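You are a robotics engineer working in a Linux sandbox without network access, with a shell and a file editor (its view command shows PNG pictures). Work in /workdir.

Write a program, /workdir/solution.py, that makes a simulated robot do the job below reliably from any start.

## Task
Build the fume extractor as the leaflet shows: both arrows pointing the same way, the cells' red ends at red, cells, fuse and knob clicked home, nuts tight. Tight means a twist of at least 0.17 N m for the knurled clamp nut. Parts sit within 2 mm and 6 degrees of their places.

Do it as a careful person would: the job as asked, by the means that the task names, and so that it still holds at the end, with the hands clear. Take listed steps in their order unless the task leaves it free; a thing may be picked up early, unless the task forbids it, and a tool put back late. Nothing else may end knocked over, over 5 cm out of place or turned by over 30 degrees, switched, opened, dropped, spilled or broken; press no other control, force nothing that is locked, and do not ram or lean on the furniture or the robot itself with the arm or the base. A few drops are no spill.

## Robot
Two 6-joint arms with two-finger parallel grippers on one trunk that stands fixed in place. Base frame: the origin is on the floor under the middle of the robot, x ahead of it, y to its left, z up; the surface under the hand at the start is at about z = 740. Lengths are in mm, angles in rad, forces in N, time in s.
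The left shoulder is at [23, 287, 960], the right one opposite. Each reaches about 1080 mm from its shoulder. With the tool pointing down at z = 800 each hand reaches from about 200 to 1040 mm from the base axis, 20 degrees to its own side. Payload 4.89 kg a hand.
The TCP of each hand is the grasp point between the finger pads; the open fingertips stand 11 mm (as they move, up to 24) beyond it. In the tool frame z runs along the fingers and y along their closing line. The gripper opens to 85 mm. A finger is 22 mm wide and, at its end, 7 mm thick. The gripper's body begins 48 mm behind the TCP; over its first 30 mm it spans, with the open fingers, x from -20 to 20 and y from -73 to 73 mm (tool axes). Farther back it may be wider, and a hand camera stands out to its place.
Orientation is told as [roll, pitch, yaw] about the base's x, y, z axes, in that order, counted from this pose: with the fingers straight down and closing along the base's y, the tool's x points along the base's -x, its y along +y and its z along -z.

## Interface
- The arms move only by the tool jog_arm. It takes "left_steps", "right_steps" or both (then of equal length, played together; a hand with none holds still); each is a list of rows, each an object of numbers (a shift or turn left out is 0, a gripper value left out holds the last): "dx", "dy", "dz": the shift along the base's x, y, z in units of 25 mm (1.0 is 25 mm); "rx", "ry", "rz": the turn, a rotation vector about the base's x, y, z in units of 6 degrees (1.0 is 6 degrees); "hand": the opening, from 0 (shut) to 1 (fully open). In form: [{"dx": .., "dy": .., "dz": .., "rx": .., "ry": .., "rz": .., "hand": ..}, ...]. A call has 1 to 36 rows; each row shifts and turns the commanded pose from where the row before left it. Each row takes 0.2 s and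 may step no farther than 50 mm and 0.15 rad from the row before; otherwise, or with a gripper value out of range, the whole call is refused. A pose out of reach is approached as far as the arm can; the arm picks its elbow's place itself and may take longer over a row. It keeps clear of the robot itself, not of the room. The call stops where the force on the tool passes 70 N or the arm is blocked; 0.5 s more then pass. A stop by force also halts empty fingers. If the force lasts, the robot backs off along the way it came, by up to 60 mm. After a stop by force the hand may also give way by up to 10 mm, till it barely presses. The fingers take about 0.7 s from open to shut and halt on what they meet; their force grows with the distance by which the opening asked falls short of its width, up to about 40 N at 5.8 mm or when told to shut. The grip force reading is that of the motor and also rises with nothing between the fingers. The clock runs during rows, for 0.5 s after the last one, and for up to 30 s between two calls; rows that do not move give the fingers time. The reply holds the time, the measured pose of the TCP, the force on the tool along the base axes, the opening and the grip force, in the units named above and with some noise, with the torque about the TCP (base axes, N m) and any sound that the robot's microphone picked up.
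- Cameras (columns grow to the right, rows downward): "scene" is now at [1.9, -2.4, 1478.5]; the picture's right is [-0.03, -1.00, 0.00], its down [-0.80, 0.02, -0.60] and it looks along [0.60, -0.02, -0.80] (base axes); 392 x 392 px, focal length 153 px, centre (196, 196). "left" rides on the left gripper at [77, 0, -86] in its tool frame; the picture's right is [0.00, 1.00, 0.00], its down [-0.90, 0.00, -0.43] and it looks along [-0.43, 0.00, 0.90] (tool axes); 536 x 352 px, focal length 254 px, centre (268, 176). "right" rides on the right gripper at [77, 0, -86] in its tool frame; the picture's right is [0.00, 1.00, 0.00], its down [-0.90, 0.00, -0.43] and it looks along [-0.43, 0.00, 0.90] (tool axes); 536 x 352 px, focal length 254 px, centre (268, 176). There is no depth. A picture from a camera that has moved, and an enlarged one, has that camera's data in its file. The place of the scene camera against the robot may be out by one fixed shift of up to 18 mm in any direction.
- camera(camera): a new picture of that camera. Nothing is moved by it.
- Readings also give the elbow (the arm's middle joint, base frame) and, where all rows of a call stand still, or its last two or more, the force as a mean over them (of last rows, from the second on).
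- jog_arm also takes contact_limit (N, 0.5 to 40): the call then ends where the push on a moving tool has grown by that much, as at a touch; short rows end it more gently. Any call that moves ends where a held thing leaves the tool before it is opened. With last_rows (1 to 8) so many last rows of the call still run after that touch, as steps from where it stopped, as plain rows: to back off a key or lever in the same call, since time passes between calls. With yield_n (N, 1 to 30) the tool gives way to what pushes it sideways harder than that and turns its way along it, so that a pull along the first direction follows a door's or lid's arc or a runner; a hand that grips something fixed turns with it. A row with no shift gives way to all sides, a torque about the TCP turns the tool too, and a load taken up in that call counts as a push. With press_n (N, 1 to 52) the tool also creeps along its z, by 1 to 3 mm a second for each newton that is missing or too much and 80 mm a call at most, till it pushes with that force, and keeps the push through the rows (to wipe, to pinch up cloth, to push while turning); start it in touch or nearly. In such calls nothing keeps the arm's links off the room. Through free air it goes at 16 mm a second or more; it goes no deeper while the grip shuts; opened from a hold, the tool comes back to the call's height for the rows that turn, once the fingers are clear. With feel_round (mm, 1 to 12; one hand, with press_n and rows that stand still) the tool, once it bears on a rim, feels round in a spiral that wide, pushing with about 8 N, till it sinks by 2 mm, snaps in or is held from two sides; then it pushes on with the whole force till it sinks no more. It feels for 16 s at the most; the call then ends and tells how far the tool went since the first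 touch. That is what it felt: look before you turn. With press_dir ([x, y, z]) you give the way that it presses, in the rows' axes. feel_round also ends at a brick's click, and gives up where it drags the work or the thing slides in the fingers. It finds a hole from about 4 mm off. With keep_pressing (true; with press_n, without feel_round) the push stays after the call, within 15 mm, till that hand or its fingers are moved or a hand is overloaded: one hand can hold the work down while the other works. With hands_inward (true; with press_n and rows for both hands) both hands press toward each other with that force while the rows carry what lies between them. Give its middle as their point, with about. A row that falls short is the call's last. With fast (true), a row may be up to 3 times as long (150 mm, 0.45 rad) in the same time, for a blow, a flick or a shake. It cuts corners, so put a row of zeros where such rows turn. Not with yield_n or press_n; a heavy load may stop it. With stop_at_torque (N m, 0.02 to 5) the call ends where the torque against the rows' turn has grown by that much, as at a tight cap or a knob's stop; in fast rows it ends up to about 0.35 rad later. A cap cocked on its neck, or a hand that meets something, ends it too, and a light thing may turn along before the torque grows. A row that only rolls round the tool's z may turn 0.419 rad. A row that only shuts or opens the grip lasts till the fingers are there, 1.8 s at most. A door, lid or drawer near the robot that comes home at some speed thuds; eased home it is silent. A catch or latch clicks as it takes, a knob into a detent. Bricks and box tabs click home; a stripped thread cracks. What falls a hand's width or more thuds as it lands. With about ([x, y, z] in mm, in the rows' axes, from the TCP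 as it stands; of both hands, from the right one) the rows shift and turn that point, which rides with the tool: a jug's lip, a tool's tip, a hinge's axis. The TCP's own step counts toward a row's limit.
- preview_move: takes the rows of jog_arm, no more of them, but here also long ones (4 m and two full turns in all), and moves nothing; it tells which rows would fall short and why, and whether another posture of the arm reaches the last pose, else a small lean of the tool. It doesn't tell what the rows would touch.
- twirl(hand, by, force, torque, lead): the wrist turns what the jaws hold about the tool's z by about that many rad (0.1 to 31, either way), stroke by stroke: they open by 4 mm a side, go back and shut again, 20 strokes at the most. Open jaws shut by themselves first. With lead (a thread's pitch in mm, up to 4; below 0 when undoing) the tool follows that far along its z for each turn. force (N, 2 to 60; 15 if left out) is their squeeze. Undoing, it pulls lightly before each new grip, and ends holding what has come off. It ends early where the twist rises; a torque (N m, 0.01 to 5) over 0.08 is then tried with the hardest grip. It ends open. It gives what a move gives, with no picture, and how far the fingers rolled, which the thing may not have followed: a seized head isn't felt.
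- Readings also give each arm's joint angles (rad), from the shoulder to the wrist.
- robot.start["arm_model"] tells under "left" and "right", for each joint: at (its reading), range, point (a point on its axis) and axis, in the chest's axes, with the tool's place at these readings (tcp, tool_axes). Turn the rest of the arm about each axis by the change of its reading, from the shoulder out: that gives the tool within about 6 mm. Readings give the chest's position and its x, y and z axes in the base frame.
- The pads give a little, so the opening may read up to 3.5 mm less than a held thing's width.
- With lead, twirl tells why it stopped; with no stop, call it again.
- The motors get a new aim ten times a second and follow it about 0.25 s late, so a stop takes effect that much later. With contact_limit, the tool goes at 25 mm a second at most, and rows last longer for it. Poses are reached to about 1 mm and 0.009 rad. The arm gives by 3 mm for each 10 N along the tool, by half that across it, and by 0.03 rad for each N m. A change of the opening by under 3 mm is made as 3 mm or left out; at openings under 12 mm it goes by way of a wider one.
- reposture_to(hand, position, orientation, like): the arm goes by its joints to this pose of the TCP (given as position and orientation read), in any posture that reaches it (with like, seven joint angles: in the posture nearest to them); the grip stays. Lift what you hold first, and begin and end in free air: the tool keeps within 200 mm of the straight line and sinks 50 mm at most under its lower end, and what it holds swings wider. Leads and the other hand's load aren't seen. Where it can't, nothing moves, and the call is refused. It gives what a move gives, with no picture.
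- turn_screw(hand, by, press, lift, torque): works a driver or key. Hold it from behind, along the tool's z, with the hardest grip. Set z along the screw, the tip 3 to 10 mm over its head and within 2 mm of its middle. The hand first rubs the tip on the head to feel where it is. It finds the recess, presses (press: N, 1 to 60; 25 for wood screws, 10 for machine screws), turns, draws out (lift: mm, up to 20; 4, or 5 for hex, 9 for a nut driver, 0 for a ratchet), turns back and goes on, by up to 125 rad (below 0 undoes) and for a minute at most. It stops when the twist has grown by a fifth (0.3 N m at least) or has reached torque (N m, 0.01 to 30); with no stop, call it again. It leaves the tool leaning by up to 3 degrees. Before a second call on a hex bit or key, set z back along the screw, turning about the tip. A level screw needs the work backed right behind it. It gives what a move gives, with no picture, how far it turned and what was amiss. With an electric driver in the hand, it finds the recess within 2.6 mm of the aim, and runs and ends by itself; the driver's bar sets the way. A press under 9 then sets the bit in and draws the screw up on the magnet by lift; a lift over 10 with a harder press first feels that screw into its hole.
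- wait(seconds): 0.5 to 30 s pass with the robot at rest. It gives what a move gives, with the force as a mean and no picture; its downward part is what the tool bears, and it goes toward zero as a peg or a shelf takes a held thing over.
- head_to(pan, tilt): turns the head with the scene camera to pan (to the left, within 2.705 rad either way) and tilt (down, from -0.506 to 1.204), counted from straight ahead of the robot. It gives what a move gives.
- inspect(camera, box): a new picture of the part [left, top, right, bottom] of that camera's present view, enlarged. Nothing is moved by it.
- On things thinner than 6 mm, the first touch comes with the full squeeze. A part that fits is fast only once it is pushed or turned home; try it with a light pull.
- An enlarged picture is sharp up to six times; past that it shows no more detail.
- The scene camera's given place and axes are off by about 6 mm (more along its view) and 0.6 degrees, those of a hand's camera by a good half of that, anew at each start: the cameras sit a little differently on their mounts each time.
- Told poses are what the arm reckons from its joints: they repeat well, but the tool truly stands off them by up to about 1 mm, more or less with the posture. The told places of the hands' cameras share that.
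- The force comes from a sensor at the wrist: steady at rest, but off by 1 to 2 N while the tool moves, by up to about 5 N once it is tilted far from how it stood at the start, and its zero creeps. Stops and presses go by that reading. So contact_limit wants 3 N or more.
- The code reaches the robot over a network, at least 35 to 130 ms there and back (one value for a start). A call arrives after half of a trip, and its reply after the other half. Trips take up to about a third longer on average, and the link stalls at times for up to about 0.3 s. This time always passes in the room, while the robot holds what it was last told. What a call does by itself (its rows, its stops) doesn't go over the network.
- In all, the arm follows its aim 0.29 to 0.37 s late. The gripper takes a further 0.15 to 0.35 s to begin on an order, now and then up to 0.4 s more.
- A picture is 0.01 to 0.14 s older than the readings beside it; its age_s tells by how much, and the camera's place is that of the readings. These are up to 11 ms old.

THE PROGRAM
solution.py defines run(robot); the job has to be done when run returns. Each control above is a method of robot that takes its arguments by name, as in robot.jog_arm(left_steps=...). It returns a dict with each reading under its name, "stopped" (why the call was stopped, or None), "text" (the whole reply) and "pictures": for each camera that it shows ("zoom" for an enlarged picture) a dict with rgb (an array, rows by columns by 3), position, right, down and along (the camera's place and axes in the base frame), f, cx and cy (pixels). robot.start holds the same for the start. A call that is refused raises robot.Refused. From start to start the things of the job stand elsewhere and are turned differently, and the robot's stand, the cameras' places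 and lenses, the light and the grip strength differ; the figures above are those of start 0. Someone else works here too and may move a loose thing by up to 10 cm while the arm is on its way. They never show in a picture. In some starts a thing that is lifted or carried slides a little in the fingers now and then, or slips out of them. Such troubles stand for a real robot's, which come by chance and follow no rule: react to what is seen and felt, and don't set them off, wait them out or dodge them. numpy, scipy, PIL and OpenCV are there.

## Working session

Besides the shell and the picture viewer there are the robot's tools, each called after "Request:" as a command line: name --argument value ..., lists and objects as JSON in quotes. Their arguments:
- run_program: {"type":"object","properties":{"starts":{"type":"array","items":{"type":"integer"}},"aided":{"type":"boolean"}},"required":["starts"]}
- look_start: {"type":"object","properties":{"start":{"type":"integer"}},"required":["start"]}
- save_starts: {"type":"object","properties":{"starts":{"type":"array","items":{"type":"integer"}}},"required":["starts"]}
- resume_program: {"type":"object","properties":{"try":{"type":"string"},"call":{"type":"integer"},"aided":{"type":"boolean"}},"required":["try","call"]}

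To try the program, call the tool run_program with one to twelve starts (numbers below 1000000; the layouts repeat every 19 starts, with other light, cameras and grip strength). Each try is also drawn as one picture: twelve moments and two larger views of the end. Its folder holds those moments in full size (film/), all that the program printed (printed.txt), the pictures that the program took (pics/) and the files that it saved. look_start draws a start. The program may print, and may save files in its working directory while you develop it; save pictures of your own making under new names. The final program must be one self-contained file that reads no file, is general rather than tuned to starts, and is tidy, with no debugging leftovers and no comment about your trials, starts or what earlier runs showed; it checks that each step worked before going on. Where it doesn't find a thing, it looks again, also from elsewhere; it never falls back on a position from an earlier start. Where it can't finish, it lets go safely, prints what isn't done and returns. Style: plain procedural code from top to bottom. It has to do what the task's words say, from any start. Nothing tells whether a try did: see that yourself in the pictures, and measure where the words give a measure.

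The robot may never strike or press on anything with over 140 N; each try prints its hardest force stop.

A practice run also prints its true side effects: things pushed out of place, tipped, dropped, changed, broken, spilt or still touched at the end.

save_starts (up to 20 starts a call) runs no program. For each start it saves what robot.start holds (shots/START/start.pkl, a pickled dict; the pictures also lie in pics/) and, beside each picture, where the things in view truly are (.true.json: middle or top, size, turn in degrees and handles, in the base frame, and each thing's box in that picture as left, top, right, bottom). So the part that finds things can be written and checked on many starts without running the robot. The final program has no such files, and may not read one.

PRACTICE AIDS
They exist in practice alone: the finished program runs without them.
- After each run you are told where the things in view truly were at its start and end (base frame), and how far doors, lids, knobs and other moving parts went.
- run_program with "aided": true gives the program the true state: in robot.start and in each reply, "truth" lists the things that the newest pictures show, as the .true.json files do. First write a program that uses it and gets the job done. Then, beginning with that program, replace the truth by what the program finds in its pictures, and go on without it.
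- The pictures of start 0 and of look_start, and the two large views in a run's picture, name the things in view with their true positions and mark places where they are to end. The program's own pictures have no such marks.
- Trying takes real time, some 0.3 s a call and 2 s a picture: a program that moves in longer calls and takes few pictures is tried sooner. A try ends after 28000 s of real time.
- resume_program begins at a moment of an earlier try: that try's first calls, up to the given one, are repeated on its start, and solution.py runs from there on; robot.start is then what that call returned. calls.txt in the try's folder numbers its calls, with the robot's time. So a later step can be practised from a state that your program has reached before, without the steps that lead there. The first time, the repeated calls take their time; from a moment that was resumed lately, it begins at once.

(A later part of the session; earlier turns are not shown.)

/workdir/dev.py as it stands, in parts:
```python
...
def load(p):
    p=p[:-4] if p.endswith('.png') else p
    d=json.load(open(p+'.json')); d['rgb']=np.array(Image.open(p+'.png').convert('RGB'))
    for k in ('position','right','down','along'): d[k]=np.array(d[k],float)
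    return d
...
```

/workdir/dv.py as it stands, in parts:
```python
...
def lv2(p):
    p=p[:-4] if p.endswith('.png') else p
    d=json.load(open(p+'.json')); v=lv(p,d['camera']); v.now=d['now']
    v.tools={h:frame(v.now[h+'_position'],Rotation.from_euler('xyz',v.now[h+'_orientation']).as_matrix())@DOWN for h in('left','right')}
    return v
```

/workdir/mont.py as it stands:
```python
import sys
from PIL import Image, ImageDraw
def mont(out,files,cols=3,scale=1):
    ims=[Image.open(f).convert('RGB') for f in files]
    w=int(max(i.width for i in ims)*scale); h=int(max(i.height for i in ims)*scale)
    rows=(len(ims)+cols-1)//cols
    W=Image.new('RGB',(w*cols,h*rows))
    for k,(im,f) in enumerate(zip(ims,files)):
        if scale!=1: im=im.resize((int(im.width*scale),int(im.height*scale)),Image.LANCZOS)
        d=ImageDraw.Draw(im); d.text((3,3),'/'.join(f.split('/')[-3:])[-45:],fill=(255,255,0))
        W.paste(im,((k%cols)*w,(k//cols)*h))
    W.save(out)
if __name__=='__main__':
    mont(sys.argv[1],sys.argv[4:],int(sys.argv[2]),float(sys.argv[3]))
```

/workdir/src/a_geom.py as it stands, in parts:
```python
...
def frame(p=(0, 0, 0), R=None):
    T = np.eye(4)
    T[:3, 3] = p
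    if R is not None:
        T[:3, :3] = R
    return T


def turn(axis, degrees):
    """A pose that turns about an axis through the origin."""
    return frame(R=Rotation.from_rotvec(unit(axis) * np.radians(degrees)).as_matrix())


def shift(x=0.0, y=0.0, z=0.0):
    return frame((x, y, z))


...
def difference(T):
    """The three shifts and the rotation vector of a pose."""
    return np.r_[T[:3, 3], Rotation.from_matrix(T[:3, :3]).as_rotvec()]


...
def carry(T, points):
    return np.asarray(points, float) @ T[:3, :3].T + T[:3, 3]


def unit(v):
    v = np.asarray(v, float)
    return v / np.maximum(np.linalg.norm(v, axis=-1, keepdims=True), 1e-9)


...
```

```bash
cd /workdir && python3 -c "
import json,glob
for k in range(19):
    th={}
    for f in glob.glob(f'shots/{k}/pics/*.true.json'):
        for t in json.load(open(f))['things']: th[(t['name'],tuple(t['centre']))]=t
    H=[t for t in th.values() if t['name']=='extractor housing'][0]['centre']
    print(k,H)
    for t in th.values():
        if t['name'] in('extractor housing','extractor kit board'): continue
        r=[round(t['centre'][0]-H[0]),round(t['centre'][1]-H[1]),t['centre'][2]]
        if 'filter' in t['name'] or 'guard' in t['name']: continue
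        if t['name']=='lithium cell' and r[1]==-160: continue
        print('     ',t['name'],r,t.get('size') if 'leaf' in t['name'] else '',t.get('yaw'),t.get('tilt'),t.get('foot_top_z'))
"; python3 mont.py pics/a.png 4 0.9 runs/004_start0/leaf_*.png
```

```text
0 [623.0, -55.0, 787.0]
      fan insert [129, 264, 752.0]  -99.0 90 [740.0, 765.0]
      duct cover [42, -173, 770.0]  -84.0 8 [750.0, 790.0]
      knurled clamp nut [-165, -157, 751.0]  -76.0 90 [735.0, 767.0]
      knurled clamp nut [-212, -211, 748.0]  175.0 0 [740.0, 756.0]
      flat fuse [-124, -40, 761.0]  -90.0 0 [751.0, 770.0]
      speed control knob [-173, -56, 748.0]  -102.0 0 [740.0, 756.0]
      yellow towel [-12, 386, 762.0]  None None None
1 [723.0, 45.0, 787.0]
      fan insert [-30, 160, 780.0]  0.0 0 [750.0, 810.0]
      duct cover [66, -160, 771.0]  0.0 0 [758.0, 784.0]
      knurled clamp nut [-221, -169, 748.0]  -126.0 0 [740.0, 756.0]
      lithium cell [-98, -167, 759.0]  -169.0 0 [750.0, 768.0]
      knurled clamp nut [-184, -247, 748.0]  66.0 0 [740.0, 756.0]
      flat fuse [-198, -91, 742.0]  -100.0 90 [740.0, 745.0]
      speed control knob [-117, -105, 758.0]  -147.0 0 [750.0, 766.0]
      yellow towel [-12, 386, 762.0]  None None None
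2 [673.0, -5.0, 787.0]
      fan insert [-39, 265, 753.0]  83.0 89 [740.0, 767.0]
      duct cover [66, -160, 771.0]  0.0 0 [758.0, 784.0]
      knurled clamp nut [-124, -140, 758.0]  -90.0 0 [750.0, 766.0]
      flat fuse [-146, -46, 752.0]  -170.0 90 [750.0, 755.0]
      speed control knob [-124, -92, 758.0]  -90.0 0 [750.0, 766.0]
      teal t-shirt [-55, -574, 786.0]  None None None
      yellow towel [-11, 386, 761.0]  None None None
3 [723.0, -5.0, 787.0]
      fan insert [113, 67, 780.0]  -12.0 0 [750.0, 810.0]
      duct cover [58, -210, 767.0]  98.0 11 [740.0, 795.0]
      knurled clamp nut [-124, -140, 758.0]  -90.0 0 [750.0, 766.0]
      knurled clamp nut [-216, -194, 748.0]  -102.0 0 [740.0, 756.0]
      flat fuse [-150, -28, 752.0]  115.0 90 [750.0, 755.0]
      speed control knob [-203, -46, 748.0]  112.0 0 [740.0, 756.0]
      yellow towel [-12, 386, 762.0]  None None None
4 [723.0, 95.0, 787.0]
      fan insert [-34, 234, 777.0]  -141.0 15 [740.0, 814.0]
      duct cover [50, -174, 771.0]  -76.0 0 [758.0, 784.0]
      knurled clamp nut [-166, -144, 751.0]  -92.0 90 [735.0, 767.0]
      knurled clamp nut [-219, -191, 748.0]  145.0 0 [740.0, 756.0]
      flat fuse [-162, -43, 742.0]  -9.0 90 [740.0, 745.0]
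      speed control knob [-124, -92, 758.0]  -90.0 0 [750.0, 766.0]
      yellow towel [-12, 386, 762.0]  None None None
      teal t-shirt [-55, -574, 786.0]  None None None
5 [623.0, -105.0, 787.0]
      fan insert [-34, 217, 780.0]  -115.0 0 [750.0, 810.0]
      duct cover [66, -160, 771.0]  0.0 0 [758.0, 784.0]
      knurled clamp nut [-162, -133, 749.0]  -10.0 7 [739.0, 758.0]
      lithium cell [-99, -147, 759.0]  -32.0 9 [749.0, 770.0]
      knurled clamp nut [-179, -259, 748.0]  -56.0 0 [740.0, 756.0]
      flat fuse [-188, -5, 742.0]  179.0 90 [740.0, 745.0]
      speed control knob [-185, -95, 748.0]  -89.0 0 [740.0, 756.0]
      yellow towel [-12, 386, 762.0]  None None None
6 [623.0, 45.0, 787.0]
      fan insert [-30, 160, 780.0]  0.0 0 [750.0, 810.0]
      duct cover [56, -229, 764.0]  -77.0 9 [740.0, 788.0]
      knurled clamp nut [-167, -169, 748.0]  -111.0 0 [740.0, 756.0]
      knurled clamp nut [-117, -215, 758.0]  69.0 0 [750.0, 766.0]
      flat fuse [-210, 33, 742.0]  36.0 90 [740.0, 745.0]
      speed control knob [-167, -101, 750.0]  -67.0 86 [736.0, 763.0]
      teal t-shirt [-55, -574, 786.0]  None None None
7 [673.0, 45.0, 787.0]
      fan insert [-30, 160, 780.0]  0.0 0 [750.0, 810.0]
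      duct cover [66, -160, 771.0]  0.0 0 [758.0, 784.0]
      knurled clamp nut [-173, -143, 748.0]  120.0 0 [740.0, 756.0]
      knurled clamp nut [-172, -221, 748.0]  -64.0 0 [740.0, 756.0]
      flat fuse [-206, 90, 742.0]  17.0 90 [740.0, 745.0]
      speed control knob [-137, -80, 758.0]  6.0 0 [750.0, 766.0]
      yellow towel [-12, 386, 762.0]  None None None
8 [673.0, -55.0, 787.0]
      fan insert [-30, 160, 780.0]  0.0 0 [750.0, 810.0]
      duct cover [66, -160, 771.0]  0.0 0 [758.0, 784.0]
      knurled clamp nut [-216, -165, 748.0]  129.0 0 [740.0, 756.0]
      knurled clamp nut [-123, -265, 748.0]  16.0 0 [740.0, 756.0]
      flat fuse [-143, -37, 752.0]  92.0 90 [750.0, 755.0]
      speed control knob [-173, -58, 748.0]  -35.0 0 [740.0, 756.0]
      teal t-shirt [-55, -574, 786.0]  None None None
      yellow towel [-12, 386, 762.0]  None None None
9 [673.0, -5.0, 787.0]
      fan insert [-30, 160, 780.0]  0.0 0 [750.0, 810.0]
      duct cover [66, -160, 771.0]  0.0 0 [758.0, 784.0]
      knurled clamp nut [-199, -146, 748.0]  78.0 0 [740.0, 756.0]
      knurled clamp nut [-126, -229, 749.0]  -139.0 17 [737.0, 762.0]
      flat fuse [-102, -18, 752.0]  -179.0 90 [750.0, 755.0]
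      speed control knob [-178, -88, 748.0]  -158.0 0 [740.0, 756.0]
      yellow towel [-12, 386, 762.0]  None None None
10 [673.0, 95.0, 787.0]
      fan insert [62, 265, 753.0]  90.0 89 [740.0, 767.0]
      duct cover [66, -160, 771.0]  0.0 0 [758.0, 784.0]
      knurled clamp nut [-180, -138, 748.0]  -164.0 0 [740.0, 756.0]
      knurled clamp nut [-201, -210, 748.0]  130.0 0 [740.0, 756.0]
      flat fuse [-207, 8, 742.0]  22.0 90 [740.0, 745.0]
      speed control knob [-137, -102, 758.0]  -123.0 0 [750.0, 766.0]
      yellow towel [-12, 386, 762.0]  None None None
      teal t-shirt [-55, -574, 786.0]  None None NoneTraceback (most recent call last):
  File "<string>", line 7, in <module>
    H=[t for t in th.values() if t['name']=='extractor housing'][0]['centre']
      ~~~~~~~~~~~~~~~~~~~~~~~~~~~~~~~~~~~~~~~~~~~~~~~~~~~~~~~~~~^^^
IndexError: list index out of range
```

View /workdir/pics/a.png

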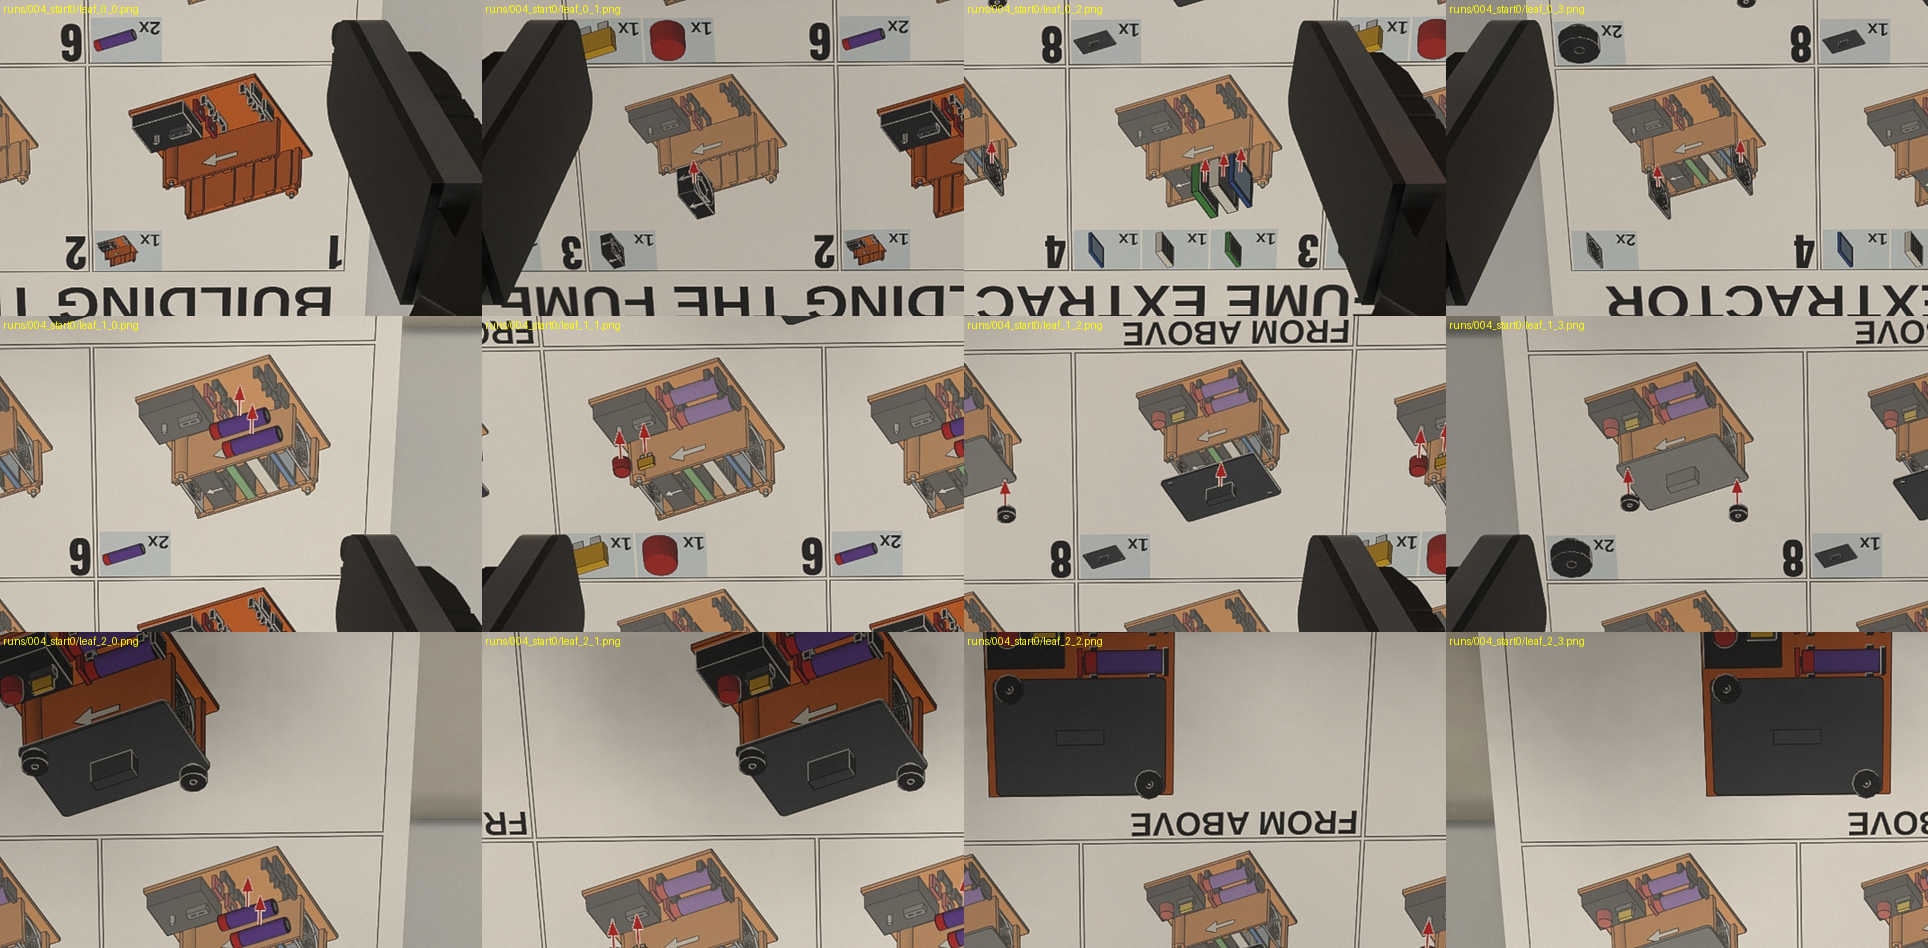

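```bash
cd /workdir && cat > src/d_arm.py <<'EOF'

# ---------------------------------------------------------------- the arms

SIDE = {"left": 1, "right": -1}
DOWN = frame(R=np.diag([-1.0, 1.0, -1.0]))
UPPER_ARM, FOREARM, WRIST_OFFSET, WRIST, HAND = 425.0, 392.0, 134.0, 100.0, 242.0


def call(name, **arguments):
    reply = getattr(S.robot, name)(**arguments)
    if "left_position" in reply:
        S.now = reply
    return reply


def reading(hand, name):
    return np.array(S.now[hand + "_" + name], float)


def tool(hand):
    return frame(reading(hand, "position"), Rotation.from_euler("xyz", reading(hand, "orientation")).as_matrix()) @ DOWN


def posture(hand, T):
    """The arm's joints for the tool pose T, elbow up; None where that is out of reach."""
    side, z = SIDE[hand], T[:3, 2]
    shoulder = np.add(S.robot.start["arm_model"][hand]["point"][0], S.robot.start["chest position"])
    wrist = T[:3, 3] - HAND * z
    out = wrist - shoulder
    if np.hypot(*out[:2]) < 2 * WRIST_OFFSET:
        return None
    heading = np.arctan2(out[1], out[0]) + side * np.arcsin(WRIST_OFFSET / np.hypot(*out[:2]))
    ahead, across = turn(Z, np.degrees(heading))[:3, :2].T
    link = unit(np.cross(z, across))
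    end = wrist - WRIST * link + side * WRIST_OFFSET * across
    span = np.linalg.norm(end - shoulder)
    roll = np.arctan2(np.cross(link, T[:3, 0]) @ z, -link @ T[:3, 0])
    if span > UPPER_ARM + FOREARM - 6 or abs(roll) > 2.9 or abs(z @ across) > 0.96:
        return None
    rise = np.arcsin((end - shoulder)[2] / span) + np.arccos((UPPER_ARM ** 2 + span ** 2 - FOREARM ** 2) / (2 * UPPER_ARM * span))
    elbow = shoulder + UPPER_ARM * (np.cos(rise) * ahead + np.sin(rise) * Z)
    inner = wrist - WRIST * link
    links = [(elbow, end), (end + side * 25 * across, inner), (inner - 25 * link, wrist), (wrist - 25 * z, wrist + 90 * z)]
    return SimpleNamespace(span=span, links=links,
                           angles=np.array([heading, -np.arctan2(link[2], link @ ahead), np.arcsin(z @ across), roll]))


def attitude(angles):
    """The tool's axes for the heading, pitch, lean and roll of a posture."""
    return Rotation.from_euler("ZYXZ"[:3], angles[:3]).as_matrix() @ Rotation.from_rotvec(Z * angles[3]).as_matrix() @ DOWN[:3, :3]
EOF
cat > dv2.py <<'EOF'
from dv import *
import pickle
S=SimpleNamespace(robot=SimpleNamespace(start=pickle.load(open('/workdir/shots/0/start.pkl','rb'))))
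S.now=S.robot.start
exec(open('/workdir/src/d_arm.py').read())
if __name__=='__main__':
    np.set_printoptions(suppress=True,precision=3,linewidth=200)
    for f in sorted(glob.glob('runs/006_start0/h_*.png')):
        v=lv2(f); h=v.camera; p=posture(h,v.tools[h])
        if p is None: print(f,'none',v.now[h+'_joint angles']); continue
        print(h,p.angles,v.now[h+'_joint angles'],round(p.span),p.links[0][0]-v.now[h+'_elbow'],np.abs(attitude(p.angles)-v.tools[h][:3,:3]).max().round(4))
EOF
python3 dv2.py
```

```text
left [-0.525 -0.     0.     0.525] [0.525, 0.641, 0.0, 1.328, 1.97, 1.571, 0.525] 644 [ 4.111  6.452 -0.548] 0.0
left [-0.463  0.233 -0.124  0.448] [0.463, 0.817, 0.0, 0.974, 1.559, 1.447, 0.449] 722 [ 3.058  6.458 -0.262] 0.0
runs/006_start0/h_left_10.png none [0.506, 0.599, 0.0, 1.361, 2.053, 1.555, 3.058]
left [-0.554 -0.003 -0.001  0.558] [0.553, 0.508, 0.0, 1.326, 1.838, 1.571, 0.557] 644 [3.609 6.295 0.348] 0.0
left [-0.626 -0.288  0.201  0.593] [0.627, 0.532, 0.0, 1.682, 2.501, 1.772, 0.593] 546 [3.685 5.689 0.191] 0.0
left [-0.532 -0.005 -0.001  2.103] [0.532, 0.677, 0.0, 1.269, 1.95, 1.569, 2.103] 658 [3.305 5.955 0.343] 0.0
runs/006_start0/h_left_4.png none [0.522, 0.644, 0.0, 1.257, 1.906, 1.573, 3.06]
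left [-0.619 -0.028  0.172  1.397] [0.62, 0.667, 0.0, 1.318, 2.012, 1.742, 1.398] 646 [ 4.088  5.259 -0.06 ] 0.0
left [-0.489 -0.17  -0.047 -0.292] [0.489, 0.531, 0.0, 1.592, 2.292, 1.522, -0.293] 572 [ 2.749  5.984 -0.296] 0.0
left [-0.51  -0.084 -0.024  2.867] [0.51, 0.623, 0.0, 1.379, 2.086, 1.546, 2.868] 631 [ 3.519  5.82  -0.049] 0.0
runs/006_start0/h_left_8.png none [0.513, 0.602, 0.0, 1.354, 2.044, 1.562, 3.054]
runs/006_start0/h_left_9.png none [0.511, 0.602, 0.0, 1.356, 2.046, 1.562, 3.061]
right [ 0.383 -0.     0.    -0.383] [0.382, 0.494, 0.0, 1.569, 2.063, 1.571, 0.382] 579 [ 3.298 -6.663 -0.009] 0.0
right [ 0.331  0.249  0.089 -0.319] [0.332, 0.665, 0.0, 1.241, 1.656, 1.482, 0.319] 665 [ 2.585 -6.855 -0.195] 0.0
runs/006_start0/h_right_10.png none [0.321, 0.461, 0.0, 1.562, 2.046, 1.482, 3.06]
right [ 0.405  0.004 -0.001 -0.41 ] [0.405, 0.349, 0.0, 1.557, 1.902, 1.571, 0.41] 582 [ 2.505 -6.805  0.412] 0.0
right [ 0.466 -0.312 -0.154 -0.443] [0.466, 0.393, 0.0, 1.918, 2.623, 1.724, 0.443] 470 [ 3.051 -6.118 -0.116] 0.0
right [ 0.357 -0.     0.     1.215] [0.358, 0.503, 0.0, 1.557, 2.061, 1.571, -1.216] 583 [ 2.406 -6.228  0.146] 0.0
runs/006_start0/h_right_4.png none [0.382, 0.496, 0.0, 1.499, 1.998, 1.576, -3.06]
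right [ 0.324 -0.153  0.076  0.457] [0.325, 0.4, 0.0, 1.789, 2.344, 1.494, -0.457] 512 [ 2.031 -6.447  0.487] 0.0
right [ 0.481 -0.054 -0.164 -1.262] [0.482, 0.506, 0.0, 1.592, 2.152, 1.737, 1.262] 572 [ 2.839 -6.586 -0.468] 0.0
runs/006_start0/h_right_7.png none [0.433, 0.497, 0.0, 1.503, 2.002, 1.689, 3.056]
right [ 0.362 -0.079  0.037 -2.723] [0.361, 0.485, 0.0, 1.607, 2.171, 1.532, 2.723] 568 [ 2.602 -7.034 -0.013] 0.0
runs/006_start0/h_right_9.png none [0.323, 0.461, 0.0, 1.562, 2.046, 1.482, 3.061]
```

```bash
cd /workdir && cat > src/d_arm.py <<'EOF'

# ---------------------------------------------------------------- the arms

SIDE = {"left": 1, "right": -1}
DOWN = frame(R=np.diag([-1.0, 1.0, -1.0]))
UPPER_ARM, FOREARM, WRIST_OFFSET, WRIST, HAND = 425.0, 392.0, 134.0, 100.0, 242.0
FULL_OPENING = 85.0


def call(name, **arguments):
    reply = getattr(S.robot, name)(**arguments)
    if "left_position" in reply:
        S.now = reply
    return reply


def reading(hand, name):
    return np.array(S.now[hand + "_" + name], float)


def tool(hand):
    return frame(reading(hand, "position"), Rotation.from_euler("xyz", reading(hand, "orientation")).as_matrix()) @ DOWN


def posture(hand, T):
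    """How the arm stands, elbow up, with its tool at T: its angles, its links, and whether it gets there."""
    side, z = SIDE[hand], T[:3, 2]
    shoulder = np.add(S.robot.start["arm_model"][hand]["point"][0], S.robot.start["chest position"])
    wrist = T[:3, 3] - HAND * z
    out = wrist - shoulder
    radius = max(np.hypot(out[0], out[1]), WRIST_OFFSET)
    heading = np.arctan2(out[1], out[0]) + side * np.arcsin(WRIST_OFFSET / radius)
    ahead, across = np.array([[np.cos(heading), np.sin(heading), 0], [-np.sin(heading), np.cos(heading), 0]])
    link = unit(np.cross(z, across))
    inner = wrist - WRIST * link
    end = inner + side * WRIST_OFFSET * across
    span = np.linalg.norm(end - shoulder)
    bend = np.arccos(np.clip((UPPER_ARM ** 2 + span ** 2 - FOREARM ** 2) / (2 * UPPER_ARM * span), -1, 1))
    rise = np.arctan2((end - shoulder)[2], (end - shoulder) @ ahead) + bend
    elbow = shoulder + UPPER_ARM * (np.cos(rise) * ahead + np.sin(rise) * Z)
    angles = np.array([heading, -np.arctan2(link[2], link @ ahead), np.arcsin(np.clip(z @ across, -1, 1)),
                       np.arctan2(np.cross(link, T[:3, 0]) @ z, -link @ T[:3, 0])])
    links = [(elbow, end), (end + side * 20 * across, inner), (inner - 20 * link, wrist), (wrist - 20 * z, wrist + 70 * z)]
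    good = 240 < span < UPPER_ARM + FOREARM - 8 and radius > 260 and abs(angles[2]) < 1.25 and abs(angles[3]) < 2.88
    return SimpleNamespace(angles=angles, links=links, span=span, good=good)


def between(hand, A, B, stride):
    """Poses from A to B on a straight line, the wrist turning the way that its joints allow."""
    a, b = posture(hand, A).angles, posture(hand, B).angles
    shares = np.linspace(0, 1, 9)

    def pose(share):
        angles = a + share * (b - a)
        R = Rotation.from_euler("ZYX", angles[:3]) * Rotation.from_rotvec(Z * angles[3])
        return frame(A[:3, 3] + share * (B - A)[:3, 3], R.as_matrix()) @ DOWN

    swing = 8 * max(np.linalg.norm(difference(inv(pose(s)) @ pose(t))[3:]) for s, t in zip(shares, shares[1:]))
    count = int(np.ceil(max(1, np.linalg.norm((B - A)[:3, 3]) / stride, swing / 0.14)))
    return [pose((k + 1) / count) for k in range(count)]


def row(A, B):
    turned = Rotation.from_matrix(B[:3, :3] @ A[:3, :3].T).as_rotvec(degrees=True)
    return dict(zip(("dx", "dy", "dz", "rx", "ry", "rz"), np.r_[(B - A)[:3, 3] / 25, turned / 6].tolist()))


def move(hand, *goals, stride=45.0, opening=None, rest=0, **options):
    """Takes the tool through the goals. Gives the last reply."""
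    poses = [tool(hand)]
    for goal in goals:
        poses += between(hand, poses[-1], goal, stride)
    rows = [row(A, B) for A, B in zip(poses, poses[1:])] + [{"dx": 0.0}] * rest
    if opening is not None:
        rows[0] = dict(rows[0], hand=float(opening / FULL_OPENING))
    for first in range(0, len(rows), 36):
        reply = call("jog_arm", **{hand + "_steps": rows[first:first + 36]}, **options)
        if reply["stopped"]:
            break
    return reply


def set_grip(hand, opening):
    return call("jog_arm", **{hand + "_steps": [{"hand": float(np.clip(opening / FULL_OPENING, 0, 1))}]})
EOF
cat > lib2.py <<'EOF'
"""experiment helpers on top of the src parts"""
import json, time, sys, pickle, glob, os
from PIL import Image
for _f in ('a_geom','c_fit','d_arm'): exec(open(f'/workdir/src/{_f}.py').read())
np.set_printoptions(suppress=True,precision=2,linewidth=200)
MOUNT={'left':np.eye(4),'right':np.eye(4),'scene':np.eye(4)}
S=SimpleNamespace(robot=None,now=None)
def init(robot):
    S.robot=robot; S.now=robot.start
def at(x,y,z,yaw=0,tilt=0,roll=0):
    return shift(x,y,z)@turn(Z,yaw)@turn(Y,-tilt)@turn(X,roll)@DOWN
CAM=frame((76.6,0.3,-86.2),Rotation.from_matrix(np.array([[0,1,0],[-0.9028,0,-0.43],[-0.43,0,0.9028]]).T).as_matrix())
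def aim(target,dist,yaw=0,tilt=0):
    T=at(0,0,0,yaw,tilt); C=T@CAM
    T[:3,3]=np.array(target)-C[:3,2]*dist-C[:3,3]; return T
def save(pic,name,h):
    Image.fromarray(np.asarray(pic['rgb']).astype(np.uint8)).save(name+'.png')
    d={k:(np.asarray(v).tolist()) for k,v in pic.items() if k!='rgb'}
    d['camera']=h; d['now']={k:v for k,v in S.now.items() if k.startswith(('left_','right_'))}
    json.dump(d,open(name+'.json','w'))
def shot(h,name,P=None,size=None):
    if P is None: pic=call('camera',camera=h)['pictures'][h]
    else:
        C=tool(h)@CAM; q=carry(inv(C),P); f=S.robot.start['pictures'][h]['f']
        k=float(np.clip(352/(size*f/q[2]),1,6))
        u,v=q[:2]/q[2]*f+(268,176); w,hh=536/k,352/k
        u=np.clip(u,w/2,536-w/2); v=np.clip(v,hh/2,352-hh/2)
        pic=call('inspect',camera=h,box=[float(u-w/2),float(v-hh/2),float(u+w/2),float(v+hh/2)])['pictures']['zoom']
    save(pic,name,h); return pic
def brief(h,o=None):
    o=o or S.now
    extra=[l for l in o['text'].split('\n') if not l.startswith(('left_','right_','time','chest','head','left j','right j','truth'))]
    return f"t={o['time']} {h} p={o[h+'_position']} o={np.degrees(o[h+'_orientation']).round(1).tolist()} F={o[h+'_contact_force']} M={o[h+'_ft_torque']} w={o[h+'_opening']} g={o[h+'_grip_force']} stop={o['stopped']} {extra}"
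def over(h,T,z=900,opening=None,rest=2):
    A=tool(h); hi=max(z,T[2,3]); way=[]
    if A[2,3]<hi-5: way.append(shift(z=hi-A[2,3])@A)
    way+= [shift(z=hi-T[2,3])@T]+([T] if hi>T[2,3] else [])
    r=move(h,*way,opening=opening,rest=rest)
    if r['stopped'] or 'reach' in r['text']: print('!!',brief(h))
    return r
def park(h): over(h,at(330,560*SIDE[h],1040))
def things(k):
    th={}
    for f in glob.glob(f'/workdir/shots/{k%19}/pics/*.true.json'):
        for t in json.load(open(f))['things']: th[(t['name'],tuple(t['centre']))]=t
    return list(th.values())
def layout():
    return int(os.getcwd().split('start')[-1])
EOF
cat > solution.py <<'EOF'
import sys
sys.path.insert(0,'/workdir')
from lib2 import *
def run(robot):
    init(robot); k=layout(); th=things(k); t0=time.time(); print('real',t0)
    H=np.array([t for t in th if t['name']=='extractor housing'][0]['centre'])
    want={0:['fan','cover','nut','fuse','knob','cell','guard','filter'],6:['knob','fuse','fan','cover'],1:['cell','cover','fuse'],10:['fan']}[k]
    park('right'); h='left'
    for i,(yaw,tilt) in enumerate([(0,0),(90,0),(-90,0),(-45,10),(45,10),(-150,-5)]):
        over(h,aim(H,240,yaw,tilt),930); shot(h,f'housing_{i}',H,190)
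    n=0
    for t in th:
        key=[w for w in want if w in t['name']]
        if not key: continue
        P=np.array(t['centre']); n+=1
        if key[0]=='guard' and P[0]>H[0]: continue
        if key[0]=='cell' and k==1 and P[1]-H[1]==-160: continue
        views=[(0,0),(90,0),(-90,0),(-170,0),(-30,25),(60,25),(-110,25)]
        if key[0] in('filter','guard'): views=[(0,0),(-60,10),(-130,0)]
        if key[0]=='fan' and k==0: views+=[(-160,15)]
        for i,(yaw,tilt) in enumerate(views):
            T=aim(P,235 if P[2]<770 else 215,yaw,tilt)
            C=carry(T,[[110,0,-100],[0,0,0],[0,75,-60],[0,-75,-60]])
            if not posture(h,T).good or (C[:,0]>H[0]+150+0.15*(C[:,2]-750)).any() and P[1]-H[1]<300: print('skip',t['name'],yaw,tilt); continue
            over(h,T,880); shot(h,f"{key[0]}{n}_{i}",P,max(t['size'])*1.3+8)
        print(n,t)
    over(h,at(450,200,1000,0,25)); shot(h,'leaf0')
    over(h,at(500,H[1],950,0,35)); shot(h,'leaf1')
    print('real',time.time(),time.time()-t0,S.now['time'])
EOF
```

```text
(no output)
```

Request:
run_program --starts '[0,6,1,10]'

```text
start 0: the program ran to its end; ended at 314 s after 141 calls; force stops 0; side effects: none; picture: runs/009_start0/film.png
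truly, at the start (base frame, mm): wire guard middle [543.0, 105.0, 780.0], turned 0.0 degrees; dust filter middle [645.0, 105.0, 780.0], turned 0.0 degrees; pleated filter middle [735.0, 105.0, 780.0], turned 0.0 degrees; carbon filter middle [499.0, 105.0, 780.0], turned 0.0 degrees; fan insert middle [752.0, 209.0, 752.0], turned -99.0 degrees; wire guard middle [689.0, 105.0, 780.0], turned 0.0 degrees; duct cover middle [665.0, -228.0, 770.0], turned -84.0 degrees; lithium cell middle [585.0, -215.0, 763.0], turned -90.0 degrees; knurled clamp nut middle [458.0, -212.0, 751.0], turned -76.0 degrees; lithium cell middle [545.0, -215.0, 763.0], turned -90.0 degrees; knurled clamp nut middle [411.0, -266.0, 748.0], turned 175.0 degrees; flat fuse middle [499.0, -95.0, 761.0], turned -90.0 degrees; speed control knob middle [450.0, -111.0, 748.0], turned -102.0 degrees; extractor housing middle [623.0, -55.0, 787.0], turned -90.0 degrees; yellow towel middle [611.0, 331.0, 762.0], its own corners [[663.0, 442.0, 747.0], [567.0, 430.0, 741.0], [550.0, 373.0, 749.0], [689.0, 239.0, 741.0]], 20% lying open; extractor kit board middle [621.0, -55.0, 752.0], turned -90.0 degrees
truly, at the end (base frame, mm): wire guard middle [543.0, 105.0, 780.0], turned 0.0 degrees; dust filter middle [645.0, 105.0, 780.0], turned 0.0 degrees; pleated filter middle [735.0, 105.0, 780.0], turned 0.0 degrees; carbon filter middle [499.0, 105.0, 780.0], turned 0.0 degrees; fan insert middle [752.0, 209.0, 752.0], turned -99.0 degrees; wire guard middle [689.0, 105.0, 780.0], turned 0.0 degrees; duct cover middle [665.0, -228.0, 770.0], turned -84.0 degrees; lithium cell middle [585.0, -215.0, 763.0], turned -90.0 degrees; knurled clamp nut middle [458.0, -212.0, 751.0], turned -76.0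 degrees; lithium cell middle [545.0, -215.0, 763.0], turned -90.0 degrees; knurled clamp nut middle [411.0, -266.0, 748.0], turned 175.0 degrees; flat fuse middle [499.0, -95.0, 761.0], turned -90.0 degrees; speed control knob middle [450.0, -111.0, 748.0], turned -102.0 degrees; extractor housing middle [623.0, -55.0, 787.0], turned -90.0 degrees; extractor kit board middle [621.0, -55.0, 752.0], turned -90.0 degrees; teal t-shirt middle [568.0, -629.0, 786.0], its own corners (two of the hem, then the upper outer ends) [[469.0, -586.0, 742.0], [501.0, -605.0, 741.0], [471.0, -669.0, 770.0], [471.0, -654.0, 744.0]], the middle of its top edge [626.0, -650.0, 818.0], 12% lying open
 'wire guard', 'centre': [543.0, 105.0, 780.0], 'size': [3.0, 60.0, 60.0], 'yaw': 0.0, 'tilt': 0, 'foot_top_z': [750.0, 810.0], 'box': [216, 107, 258, 117]}
2 {'name': 'dust filter', 'centre': [645.0, 105.0, 780.0], 'size': [6.0, 60.0, 60.0], 'yaw': 0.0, 'tilt': 0, 'foot_top_z': [750.0, 810.0], 'box': [221, 162, 258, 179]}
skip pleated filter -130 0
3 {'name': 'pleated filter', 'centre': [735.0, 105.0, 780.0], 'size': [14.0, 60.0, 60.0], 'yaw': 0.0, 'tilt': 0, 'foot_top_z': [750.0, 810.0], 'box': [225, 202, 259, 226]}
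4 {'name': 'carbon filter', 'centre': [499.0, 105.0, 780.0], 'size': [10.0, 60.0, 60.0], 'yaw': 0.0, 'tilt': 0, 'foot_top_z': [750.0, 810.0], 'box': [213, 77, 257, 88]}
skip fan insert 90 0
skip fan insert -90 0
skip fan insert -170 0
skip fan insert -110 25
skip fan insert -160 15
5 {'name': 'fan insert', 'centre': [752.0, 209.0, 752.0], 'size': [25.0, 60.0, 60.0], 'yaw': -99.0, 'tilt': 90, 'foot_top_z': [740.0, 765.0], 'box': [279, 195, 314, 230]}
skip duct cover 60 25
7 {'name': 'duct cover', 'centre': [665.0, -228.0, 770.0], 'size': [143.0, 95.0, 26.0], 'yaw': -84.0, 'tilt': 8, 'foot_top_z': [750.0, 790.0], 'box': [11, 148, 111, 198]}
8 {'name': 'lithium cell', 'centre': [585.0, -215.0, 763.0], 'size': [65.0, 18.0, 18.0], 'yaw': -90.0, 'tilt': 4, 'foot_top_z': [753.0, 773.0], 'box': [31, 129, 77, 140]}
9 {'name': 'knurled clamp nut', 'centre': [458.0, -212.0, 751.0], 'size': [24.0, 24.0, 16.0], 'yaw': -76.0, 'tilt': 90, 'foot_top_z': [735.0, 767.0], 'box': [20, 44, 42, 59]}
10 {'name': 'lithium cell', 'centre': [545.0, -215.0, 763.0], 'size': [65.0, 18.0, 18.0], 'yaw': -90.0, 'tilt': 4, 'foot_top_z': [753.0, 773.0], 'box': [21, 105, 69, 117]}
!! t=233.6 left p=[355.4, -266.9, 880.1] o=[-0.9, -17.3, 4.1] F=[-0.5, 0.1, -0.6] M=[0.0, -0.08, -0.01] w=85.0 g=0.1 stop=None ['left hand out of reach, approached as far as the arm can: row 6 (row 6: the arm would meet the other arm; short by 5.0 mm and 0.07 rad)']
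11 {'name': 'knurled clamp nut', 'centre': [411.0, -266.0, 748.0], 'size': [24.0, 24.0, 16.0], 'yaw': 175.0, 'tilt': 0, 'foot_top_z': [740.0, 756.0]}
12 {'name': 'flat fuse', 'centre': [499.0, -95.0, 761.0], 'size': [19.0, 5.0, 19.0], 'yaw': -90.0, 'tilt': 0, 'foot_top_z': [751.0, 770.0], 'box': [102, 79, 118, 83]}
13 {'name': 'speed control knob', 'centre': [450.0, -111.0, 748.0], 'size': [20.0, 20.0, 16.0], 'yaw': -102.0, 'tilt': 0, 'foot_top_z': [740.0, 756.0], 'box': [88, 39, 107, 54]}
real 1798258823.2441387 180.59305143356323 314.2

start 6: the program ran to its end; ended at 158 s after 67 calls; force stops 0; side effects: none; picture: runs/009_start6/film.png
truly, at the start (base frame, mm): wire guard middle [543.0, 205.0, 780.0], turned 0.0 degrees; dust filter middle [645.0, 205.0, 780.0], turned 0.0 degrees; pleated filter middle [735.0, 205.0, 780.0], turned 0.0 degrees; carbon filter middle [499.0, 205.0, 780.0], turned 0.0 degrees; fan insert middle [593.0, 205.0, 780.0], turned 0.0 degrees; wire guard middle [689.0, 205.0, 780.0], turned 0.0 degrees; duct cover middle [679.0, -184.0, 764.0], turned -77.0 degrees; lithium cell middle [585.0, -115.0, 763.0], turned -90.0 degrees; knurled clamp nut middle [456.0, -124.0, 748.0], turned -111.0 degrees; lithium cell middle [545.0, -115.0, 763.0], turned -90.0 degrees; knurled clamp nut middle [506.0, -170.0, 758.0], turned 69.0 degrees; flat fuse middle [413.0, 78.0, 742.0], turned 36.0 degrees; speed control knob middle [456.0, -56.0, 750.0], turned -67.0 degrees; teal t-shirt middle [568.0, -529.0, 786.0], its own corners (two of the hem, then the upper outer ends) [[469.0, -486.0, 742.0], [501.0, -505.0, 741.0], [471.0, -569.0, 770.0], [471.0, -554.0, 744.0]], the middle of its top edge [626.0, -550.0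, 818.0], 12% lying open; extractor housing middle [623.0, 45.0, 787.0], turned -90.0 degrees; extractor kit board middle [621.0, 45.0, 752.0], turned -90.0 degrees
truly, at the end (base frame, mm): wire guard middle [543.0, 205.0, 780.0], turned 0.0 degrees; dust filter middle [645.0, 205.0, 780.0], turned 0.0 degrees; pleated filter middle [735.0, 205.0, 780.0], turned 0.0 degrees; carbon filter middle [499.0, 205.0, 780.0], turned 0.0 degrees; fan insert middle [593.0, 205.0, 780.0], turned 0.0 degrees; wire guard middle [689.0, 205.0, 780.0], turned 0.0 degrees; duct cover middle [679.0, -184.0, 764.0], turned -77.0 degrees; lithium cell middle [585.0, -115.0, 763.0], turned -90.0 degrees; knurled clamp nut middle [456.0, -124.0, 748.0], turned -111.0 degrees; lithium cell middle [545.0, -115.0, 763.0], turned -90.0 degrees; knurled clamp nut middle [506.0, -170.0, 758.0], turned 69.0 degrees; speed control knob middle [456.0, -56.0, 750.0], turned -67.0 degrees; extractor housing middle [623.0, 45.0, 787.0], turned -90.0 degrees; extractor kit board middle [621.0, 45.0, 752.0], turned -90.0 degrees; teal t-shirt middle [568.0, -529.0, 786.0], its own corners (two of the hem, then the upper outer ends) [[469.0, -486.0, 742.0], [501.0, -505.0, 741.0], [471.0, -569.0, 770.0], [471.0, -554.0, 744.0]], the middle of its top edge [626.0, -550.0, 818.0], 12% lying open; extractor leaflet middle [892.0, 15.0, 873.0], turned -92.0 degrees
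real 1798258642.4547205
1 {'name': 'fan insert', 'centre': [593.0, 205.0, 780.0], 'size': [25.0, 60.0, 60.0], 'yaw': 0.0, 'tilt': 0, 'foot_top_z': [750.0, 810.0], 'box': [245, 140, 283, 166]}
skip duct cover -170 0
skip duct cover 60 25
2 {'name': 'duct cover', 'centre': [679.0, -184.0, 764.0], 'size': [143.0, 95.0, 26.0], 'yaw': -77.0, 'tilt': 9, 'foot_top_z': [740.0, 788.0], 'box': [24, 161, 107, 212]}
skip flat fuse -30 25
3 {'name': 'flat fuse', 'centre': [413.0, 78.0, 742.0], 'size': [19.0, 5.0, 19.0], 'yaw': 36.0, 'tilt': 90, 'foot_top_z': [740.0, 745.0], 'box': [173, 25, 190, 43]}
4 {'name': 'speed control knob', 'centre': [456.0, -56.0, 750.0], 'size': [20.0, 20.0, 16.0], 'yaw': -67.0, 'tilt': 86, 'foot_top_z': [736.0, 763.0], 'box': [90, 55, 109, 72]}
real 1798258731.5773923 89.12267208099365 157.6

start 1: the program ran to its end; ended at 121 s after 53 calls; force stops 0; side effects: none; picture: runs/009_start1/film.png
truly, at the start (base frame, mm): wire guard middle [643.0, 205.0, 780.0], turned 0.0 degrees; dust filter middle [745.0, 205.0, 780.0], turned 0.0 degrees; pleated filter middle [835.0, 205.0, 780.0], turned 0.0 degrees; carbon filter middle [599.0, 205.0, 780.0], turned 0.0 degrees; fan insert middle [693.0, 205.0, 780.0], turned 0.0 degrees; wire guard middle [789.0, 205.0, 780.0], turned 0.0 degrees; duct cover middle [789.0, -115.0, 771.0], turned 0.0 degrees; lithium cell middle [685.0, -115.0, 763.0], turned -90.0 degrees; knurled clamp nut middle [502.0, -124.0, 748.0], turned -126.0 degrees; lithium cell middle [625.0, -122.0, 759.0], turned -169.0 degrees; knurled clamp nut middle [539.0, -202.0, 748.0], turned 66.0 degrees; flat fuse middle [525.0, -46.0, 742.0], turned -100.0 degrees; speed control knob middle [606.0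, -60.0, 758.0], turned -147.0 degrees; extractor housing middle [723.0, 45.0, 787.0], turned -90.0 degrees; extractor kit board middle [721.0, 45.0, 752.0], turned -90.0 degrees; yellow towel middle [711.0, 431.0, 762.0], its own corners [[763.0, 542.0, 747.0], [667.0, 530.0, 741.0], [650.0, 473.0, 749.0], [789.0, 339.0, 741.0]], 20% lying open
truly, at the end (base frame, mm): wire guard middle [643.0, 205.0, 780.0], turned 0.0 degrees; dust filter middle [745.0, 205.0, 780.0], turned 0.0 degrees; pleated filter middle [835.0, 205.0, 780.0], turned 0.0 degrees; carbon filter middle [599.0, 205.0, 780.0], turned 0.0 degrees; fan insert middle [693.0, 205.0, 780.0], turned 0.0 degrees; wire guard middle [789.0, 205.0, 780.0], turned 0.0 degrees; duct cover middle [789.0, -115.0, 771.0], turned 0.0 degrees; lithium cell middle [685.0, -115.0, 763.0], turned -90.0 degrees; knurled clamp nut middle [502.0, -124.0, 748.0], turned -126.0 degrees; lithium cell middle [625.0, -122.0, 759.0], turned -169.0 degrees; knurled clamp nut middle [539.0, -202.0, 748.0], turned 66.0 degrees; flat fuse middle [525.0, -46.0, 742.0], turned -100.0 degrees; speed control knob middle [606.0, -60.0, 758.0], turned -147.0 degrees; extractor housing middle [723.0, 45.0, 787.0], turned -90.0 degrees; extractor kit board middle [721.0, 45.0, 752.0], turned -90.0 degrees; teal t-shirt middle [668.0, -529.0, 786.0], its own corners (two of the hem, then the upper outer ends) [[569.0, -486.0, 742.0], [601.0, -505.0, 741.0], [571.0, -569.0, 770.0], [571.0, -554.0, 744.0]], the middle of its top edge [726.0, -550.0, 818.0], 12% lying open
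real 1798258642.446001
skip duct cover 90 0
skip duct cover -170 0
skip duct cover 60 25
1 {'name': 'duct cover', 'centre': [789.0, -115.0, 771.0], 'size': [143.0, 95.0, 26.0], 'yaw': 0.0, 'tilt': 0, 'foot_top_z': [758.0, 784.0], 'box': [59, 222, 124, 276]}
3 {'name': 'lithium cell', 'centre': [625.0, -122.0, 759.0], 'size': [65.0, 18.0, 18.0], 'yaw': -169.0, 'tilt': 0, 'foot_top_z': [750.0, 768.0], 'box': [48, 164, 78, 198]}
4 {'name': 'flat fuse', 'centre': [525.0, -46.0, 742.0], 'size': [19.0, 5.0, 19.0], 'yaw': -100.0, 'tilt': 90, 'foot_top_z': [740.0, 745.0], 'box': [87, 119, 100, 131]}
real 1798258710.5811553 68.13515448570251 120.7

start 10: the program ran to its end; ended at 67 s after 29 calls; force stops 0; side effects: none; picture: runs/009_start10/film.png
truly, at the start (base frame, mm): wire guard middle [593.0, 255.0, 780.0], turned 0.0 degrees; dust filter middle [695.0, 255.0, 780.0], turned 0.0 degrees; pleated filter middle [785.0, 255.0, 780.0], turned 0.0 degrees; carbon filter middle [549.0, 255.0, 780.0], turned 0.0 degrees; fan insert middle [735.0, 360.0, 753.0], turned 90.0 degrees; wire guard middle [739.0, 255.0, 780.0], turned 0.0 degrees; duct cover middle [739.0, -65.0, 771.0], turned 0.0 degrees; lithium cell middle [635.0, -65.0, 763.0], turned -90.0 degrees; knurled clamp nut middle [493.0, -43.0, 748.0], turned -164.0 degrees; lithium cell middle [595.0, -65.0, 763.0], turned -90.0 degrees; knurled clamp nut middle [472.0, -115.0, 748.0], turned 130.0 degrees; flat fuse middle [466.0, 103.0, 742.0], turned 22.0 degrees; speed control knob middle [536.0, -7.0, 758.0], turned -123.0 degrees; yellow towel middle [661.0, 481.0, 762.0], its own corners [[713.0, 592.0, 746.0], [617.0, 580.0, 741.0], [600.0, 523.0, 749.0], [739.0,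 390.0, 741.0]], 20% lying open; teal t-shirt middle [618.0, -479.0, 786.0], its own corners (two of the hem, then the upper outer ends) [[519.0, -436.0, 742.0], [551.0, -455.0, 741.0], [521.0, -519.0, 770.0], [521.0, -504.0, 744.0]], the middle of its top edge [676.0, -500.0, 818.0], 12% lying open; extractor housing middle [673.0, 95.0, 787.0], turned -90.0 degrees
truly, at the end (base frame, mm): wire guard middle [593.0, 255.0, 780.0], turned 0.0 degrees; dust filter middle [695.0, 255.0, 780.0], turned 0.0 degrees; pleated filter middle [785.0, 255.0, 780.0], turned 0.0 degrees; carbon filter middle [549.0, 255.0, 780.0], turned 0.0 degrees; fan insert middle [735.0, 360.0, 753.0], turned 90.0 degrees; wire guard middle [739.0, 255.0, 780.0], turned 0.0 degrees; duct cover middle [739.0, -65.0, 771.0], turned 0.0 degrees; lithium cell middle [635.0, -65.0, 763.0], turned -90.0 degrees; knurled clamp nut middle [493.0, -43.0, 748.0], turned -164.0 degrees; lithium cell middle [595.0, -65.0, 763.0], turned -90.0 degrees; knurled clamp nut middle [472.0, -115.0, 748.0], turned 130.0 degrees; speed control knob middle [536.0, -7.0, 758.0], turned -123.0 degrees; extractor housing middle [673.0, 95.0, 787.0], turned -90.0 degrees; extractor kit board middle [671.0, 95.0, 752.0], turned -90.0 degrees; teal t-shirt middle [618.0, -479.0, 786.0], its own corners (two of the hem, then the upper outer ends) [[519.0, -436.0, 742.0], [551.0, -455.0, 741.0], [521.0, -519.0, 770.0], [521.0, -504.0, 744.0]], the middle of its top edge [676.0, -500.0, 818.0], 12% lying open; extractor leaflet middle [936.0, 95.0, 873.0], turned -90.0 degrees
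real 1798258642.6579804
skip fan insert -170 0
1 {'name': 'fan insert', 'centre': [735.0, 360.0, 753.0], 'size': [25.0, 60.0, 60.0], 'yaw': 90.0, 'tilt': 89, 'foot_top_z': [740.0, 767.0], 'box': [230, 197, 270, 238]}
real 1798258681.2624831 38.60450291633606 66.9
```

```bash
cd /workdir; for d in runs/009* runs/01*; do echo $d; grep -E "real|skip|!!" $d/printed.txt | cut -c1-250; done
```

```text
runs/009_start0
real 1798258642.6510875
skip pleated filter -130 0
skip fan insert 90 0
skip fan insert -90 0
skip fan insert -170 0
skip fan insert -110 25
skip fan insert -160 15
skip duct cover 60 25
!! t=233.6 left p=[355.4, -266.9, 880.1] o=[-0.9, -17.3, 4.1] F=[-0.5, 0.1, -0.6] M=[0.0, -0.08, -0.01] w=85.0 g=0.1 stop=None ['left hand out of reach, approached as far as the arm can: row 6 (row 6: the arm would meet the other arm; short by 5.0 mm
real 1798258823.2441387 180.59305143356323 314.2
runs/009_start1
real 1798258642.446001
skip duct cover 90 0
skip duct cover -170 0
skip duct cover 60 25
real 1798258710.5811553 68.13515448570251 120.7
runs/009_start10
real 1798258642.6579804
skip fan insert -170 0
real 1798258681.2624831 38.60450291633606 66.9
runs/009_start6
real 1798258642.4547205
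skip duct cover -170 0
skip duct cover 60 25
skip flat fuse -30 25
real 1798258731.5773923 89.12267208099365 157.6
runs/01*grep: runs/01*/printed.txt: No such file or directory
```

```bash
cd /workdir && python3 mont.py pics/a.png 4 0.85 runs/009_start0/fan*.png runs/009_start6/fan*.png runs/009_start10/fan*.png  runs/009_start6/leaf*.png runs/009_start10/leaf*.png && python3 mont.py pics/b.png 4 0.85 runs/009_start6/fuse*.png runs/009_start1/fuse*.png runs/009_start6/knob*.png
```

```text
(no output)
```

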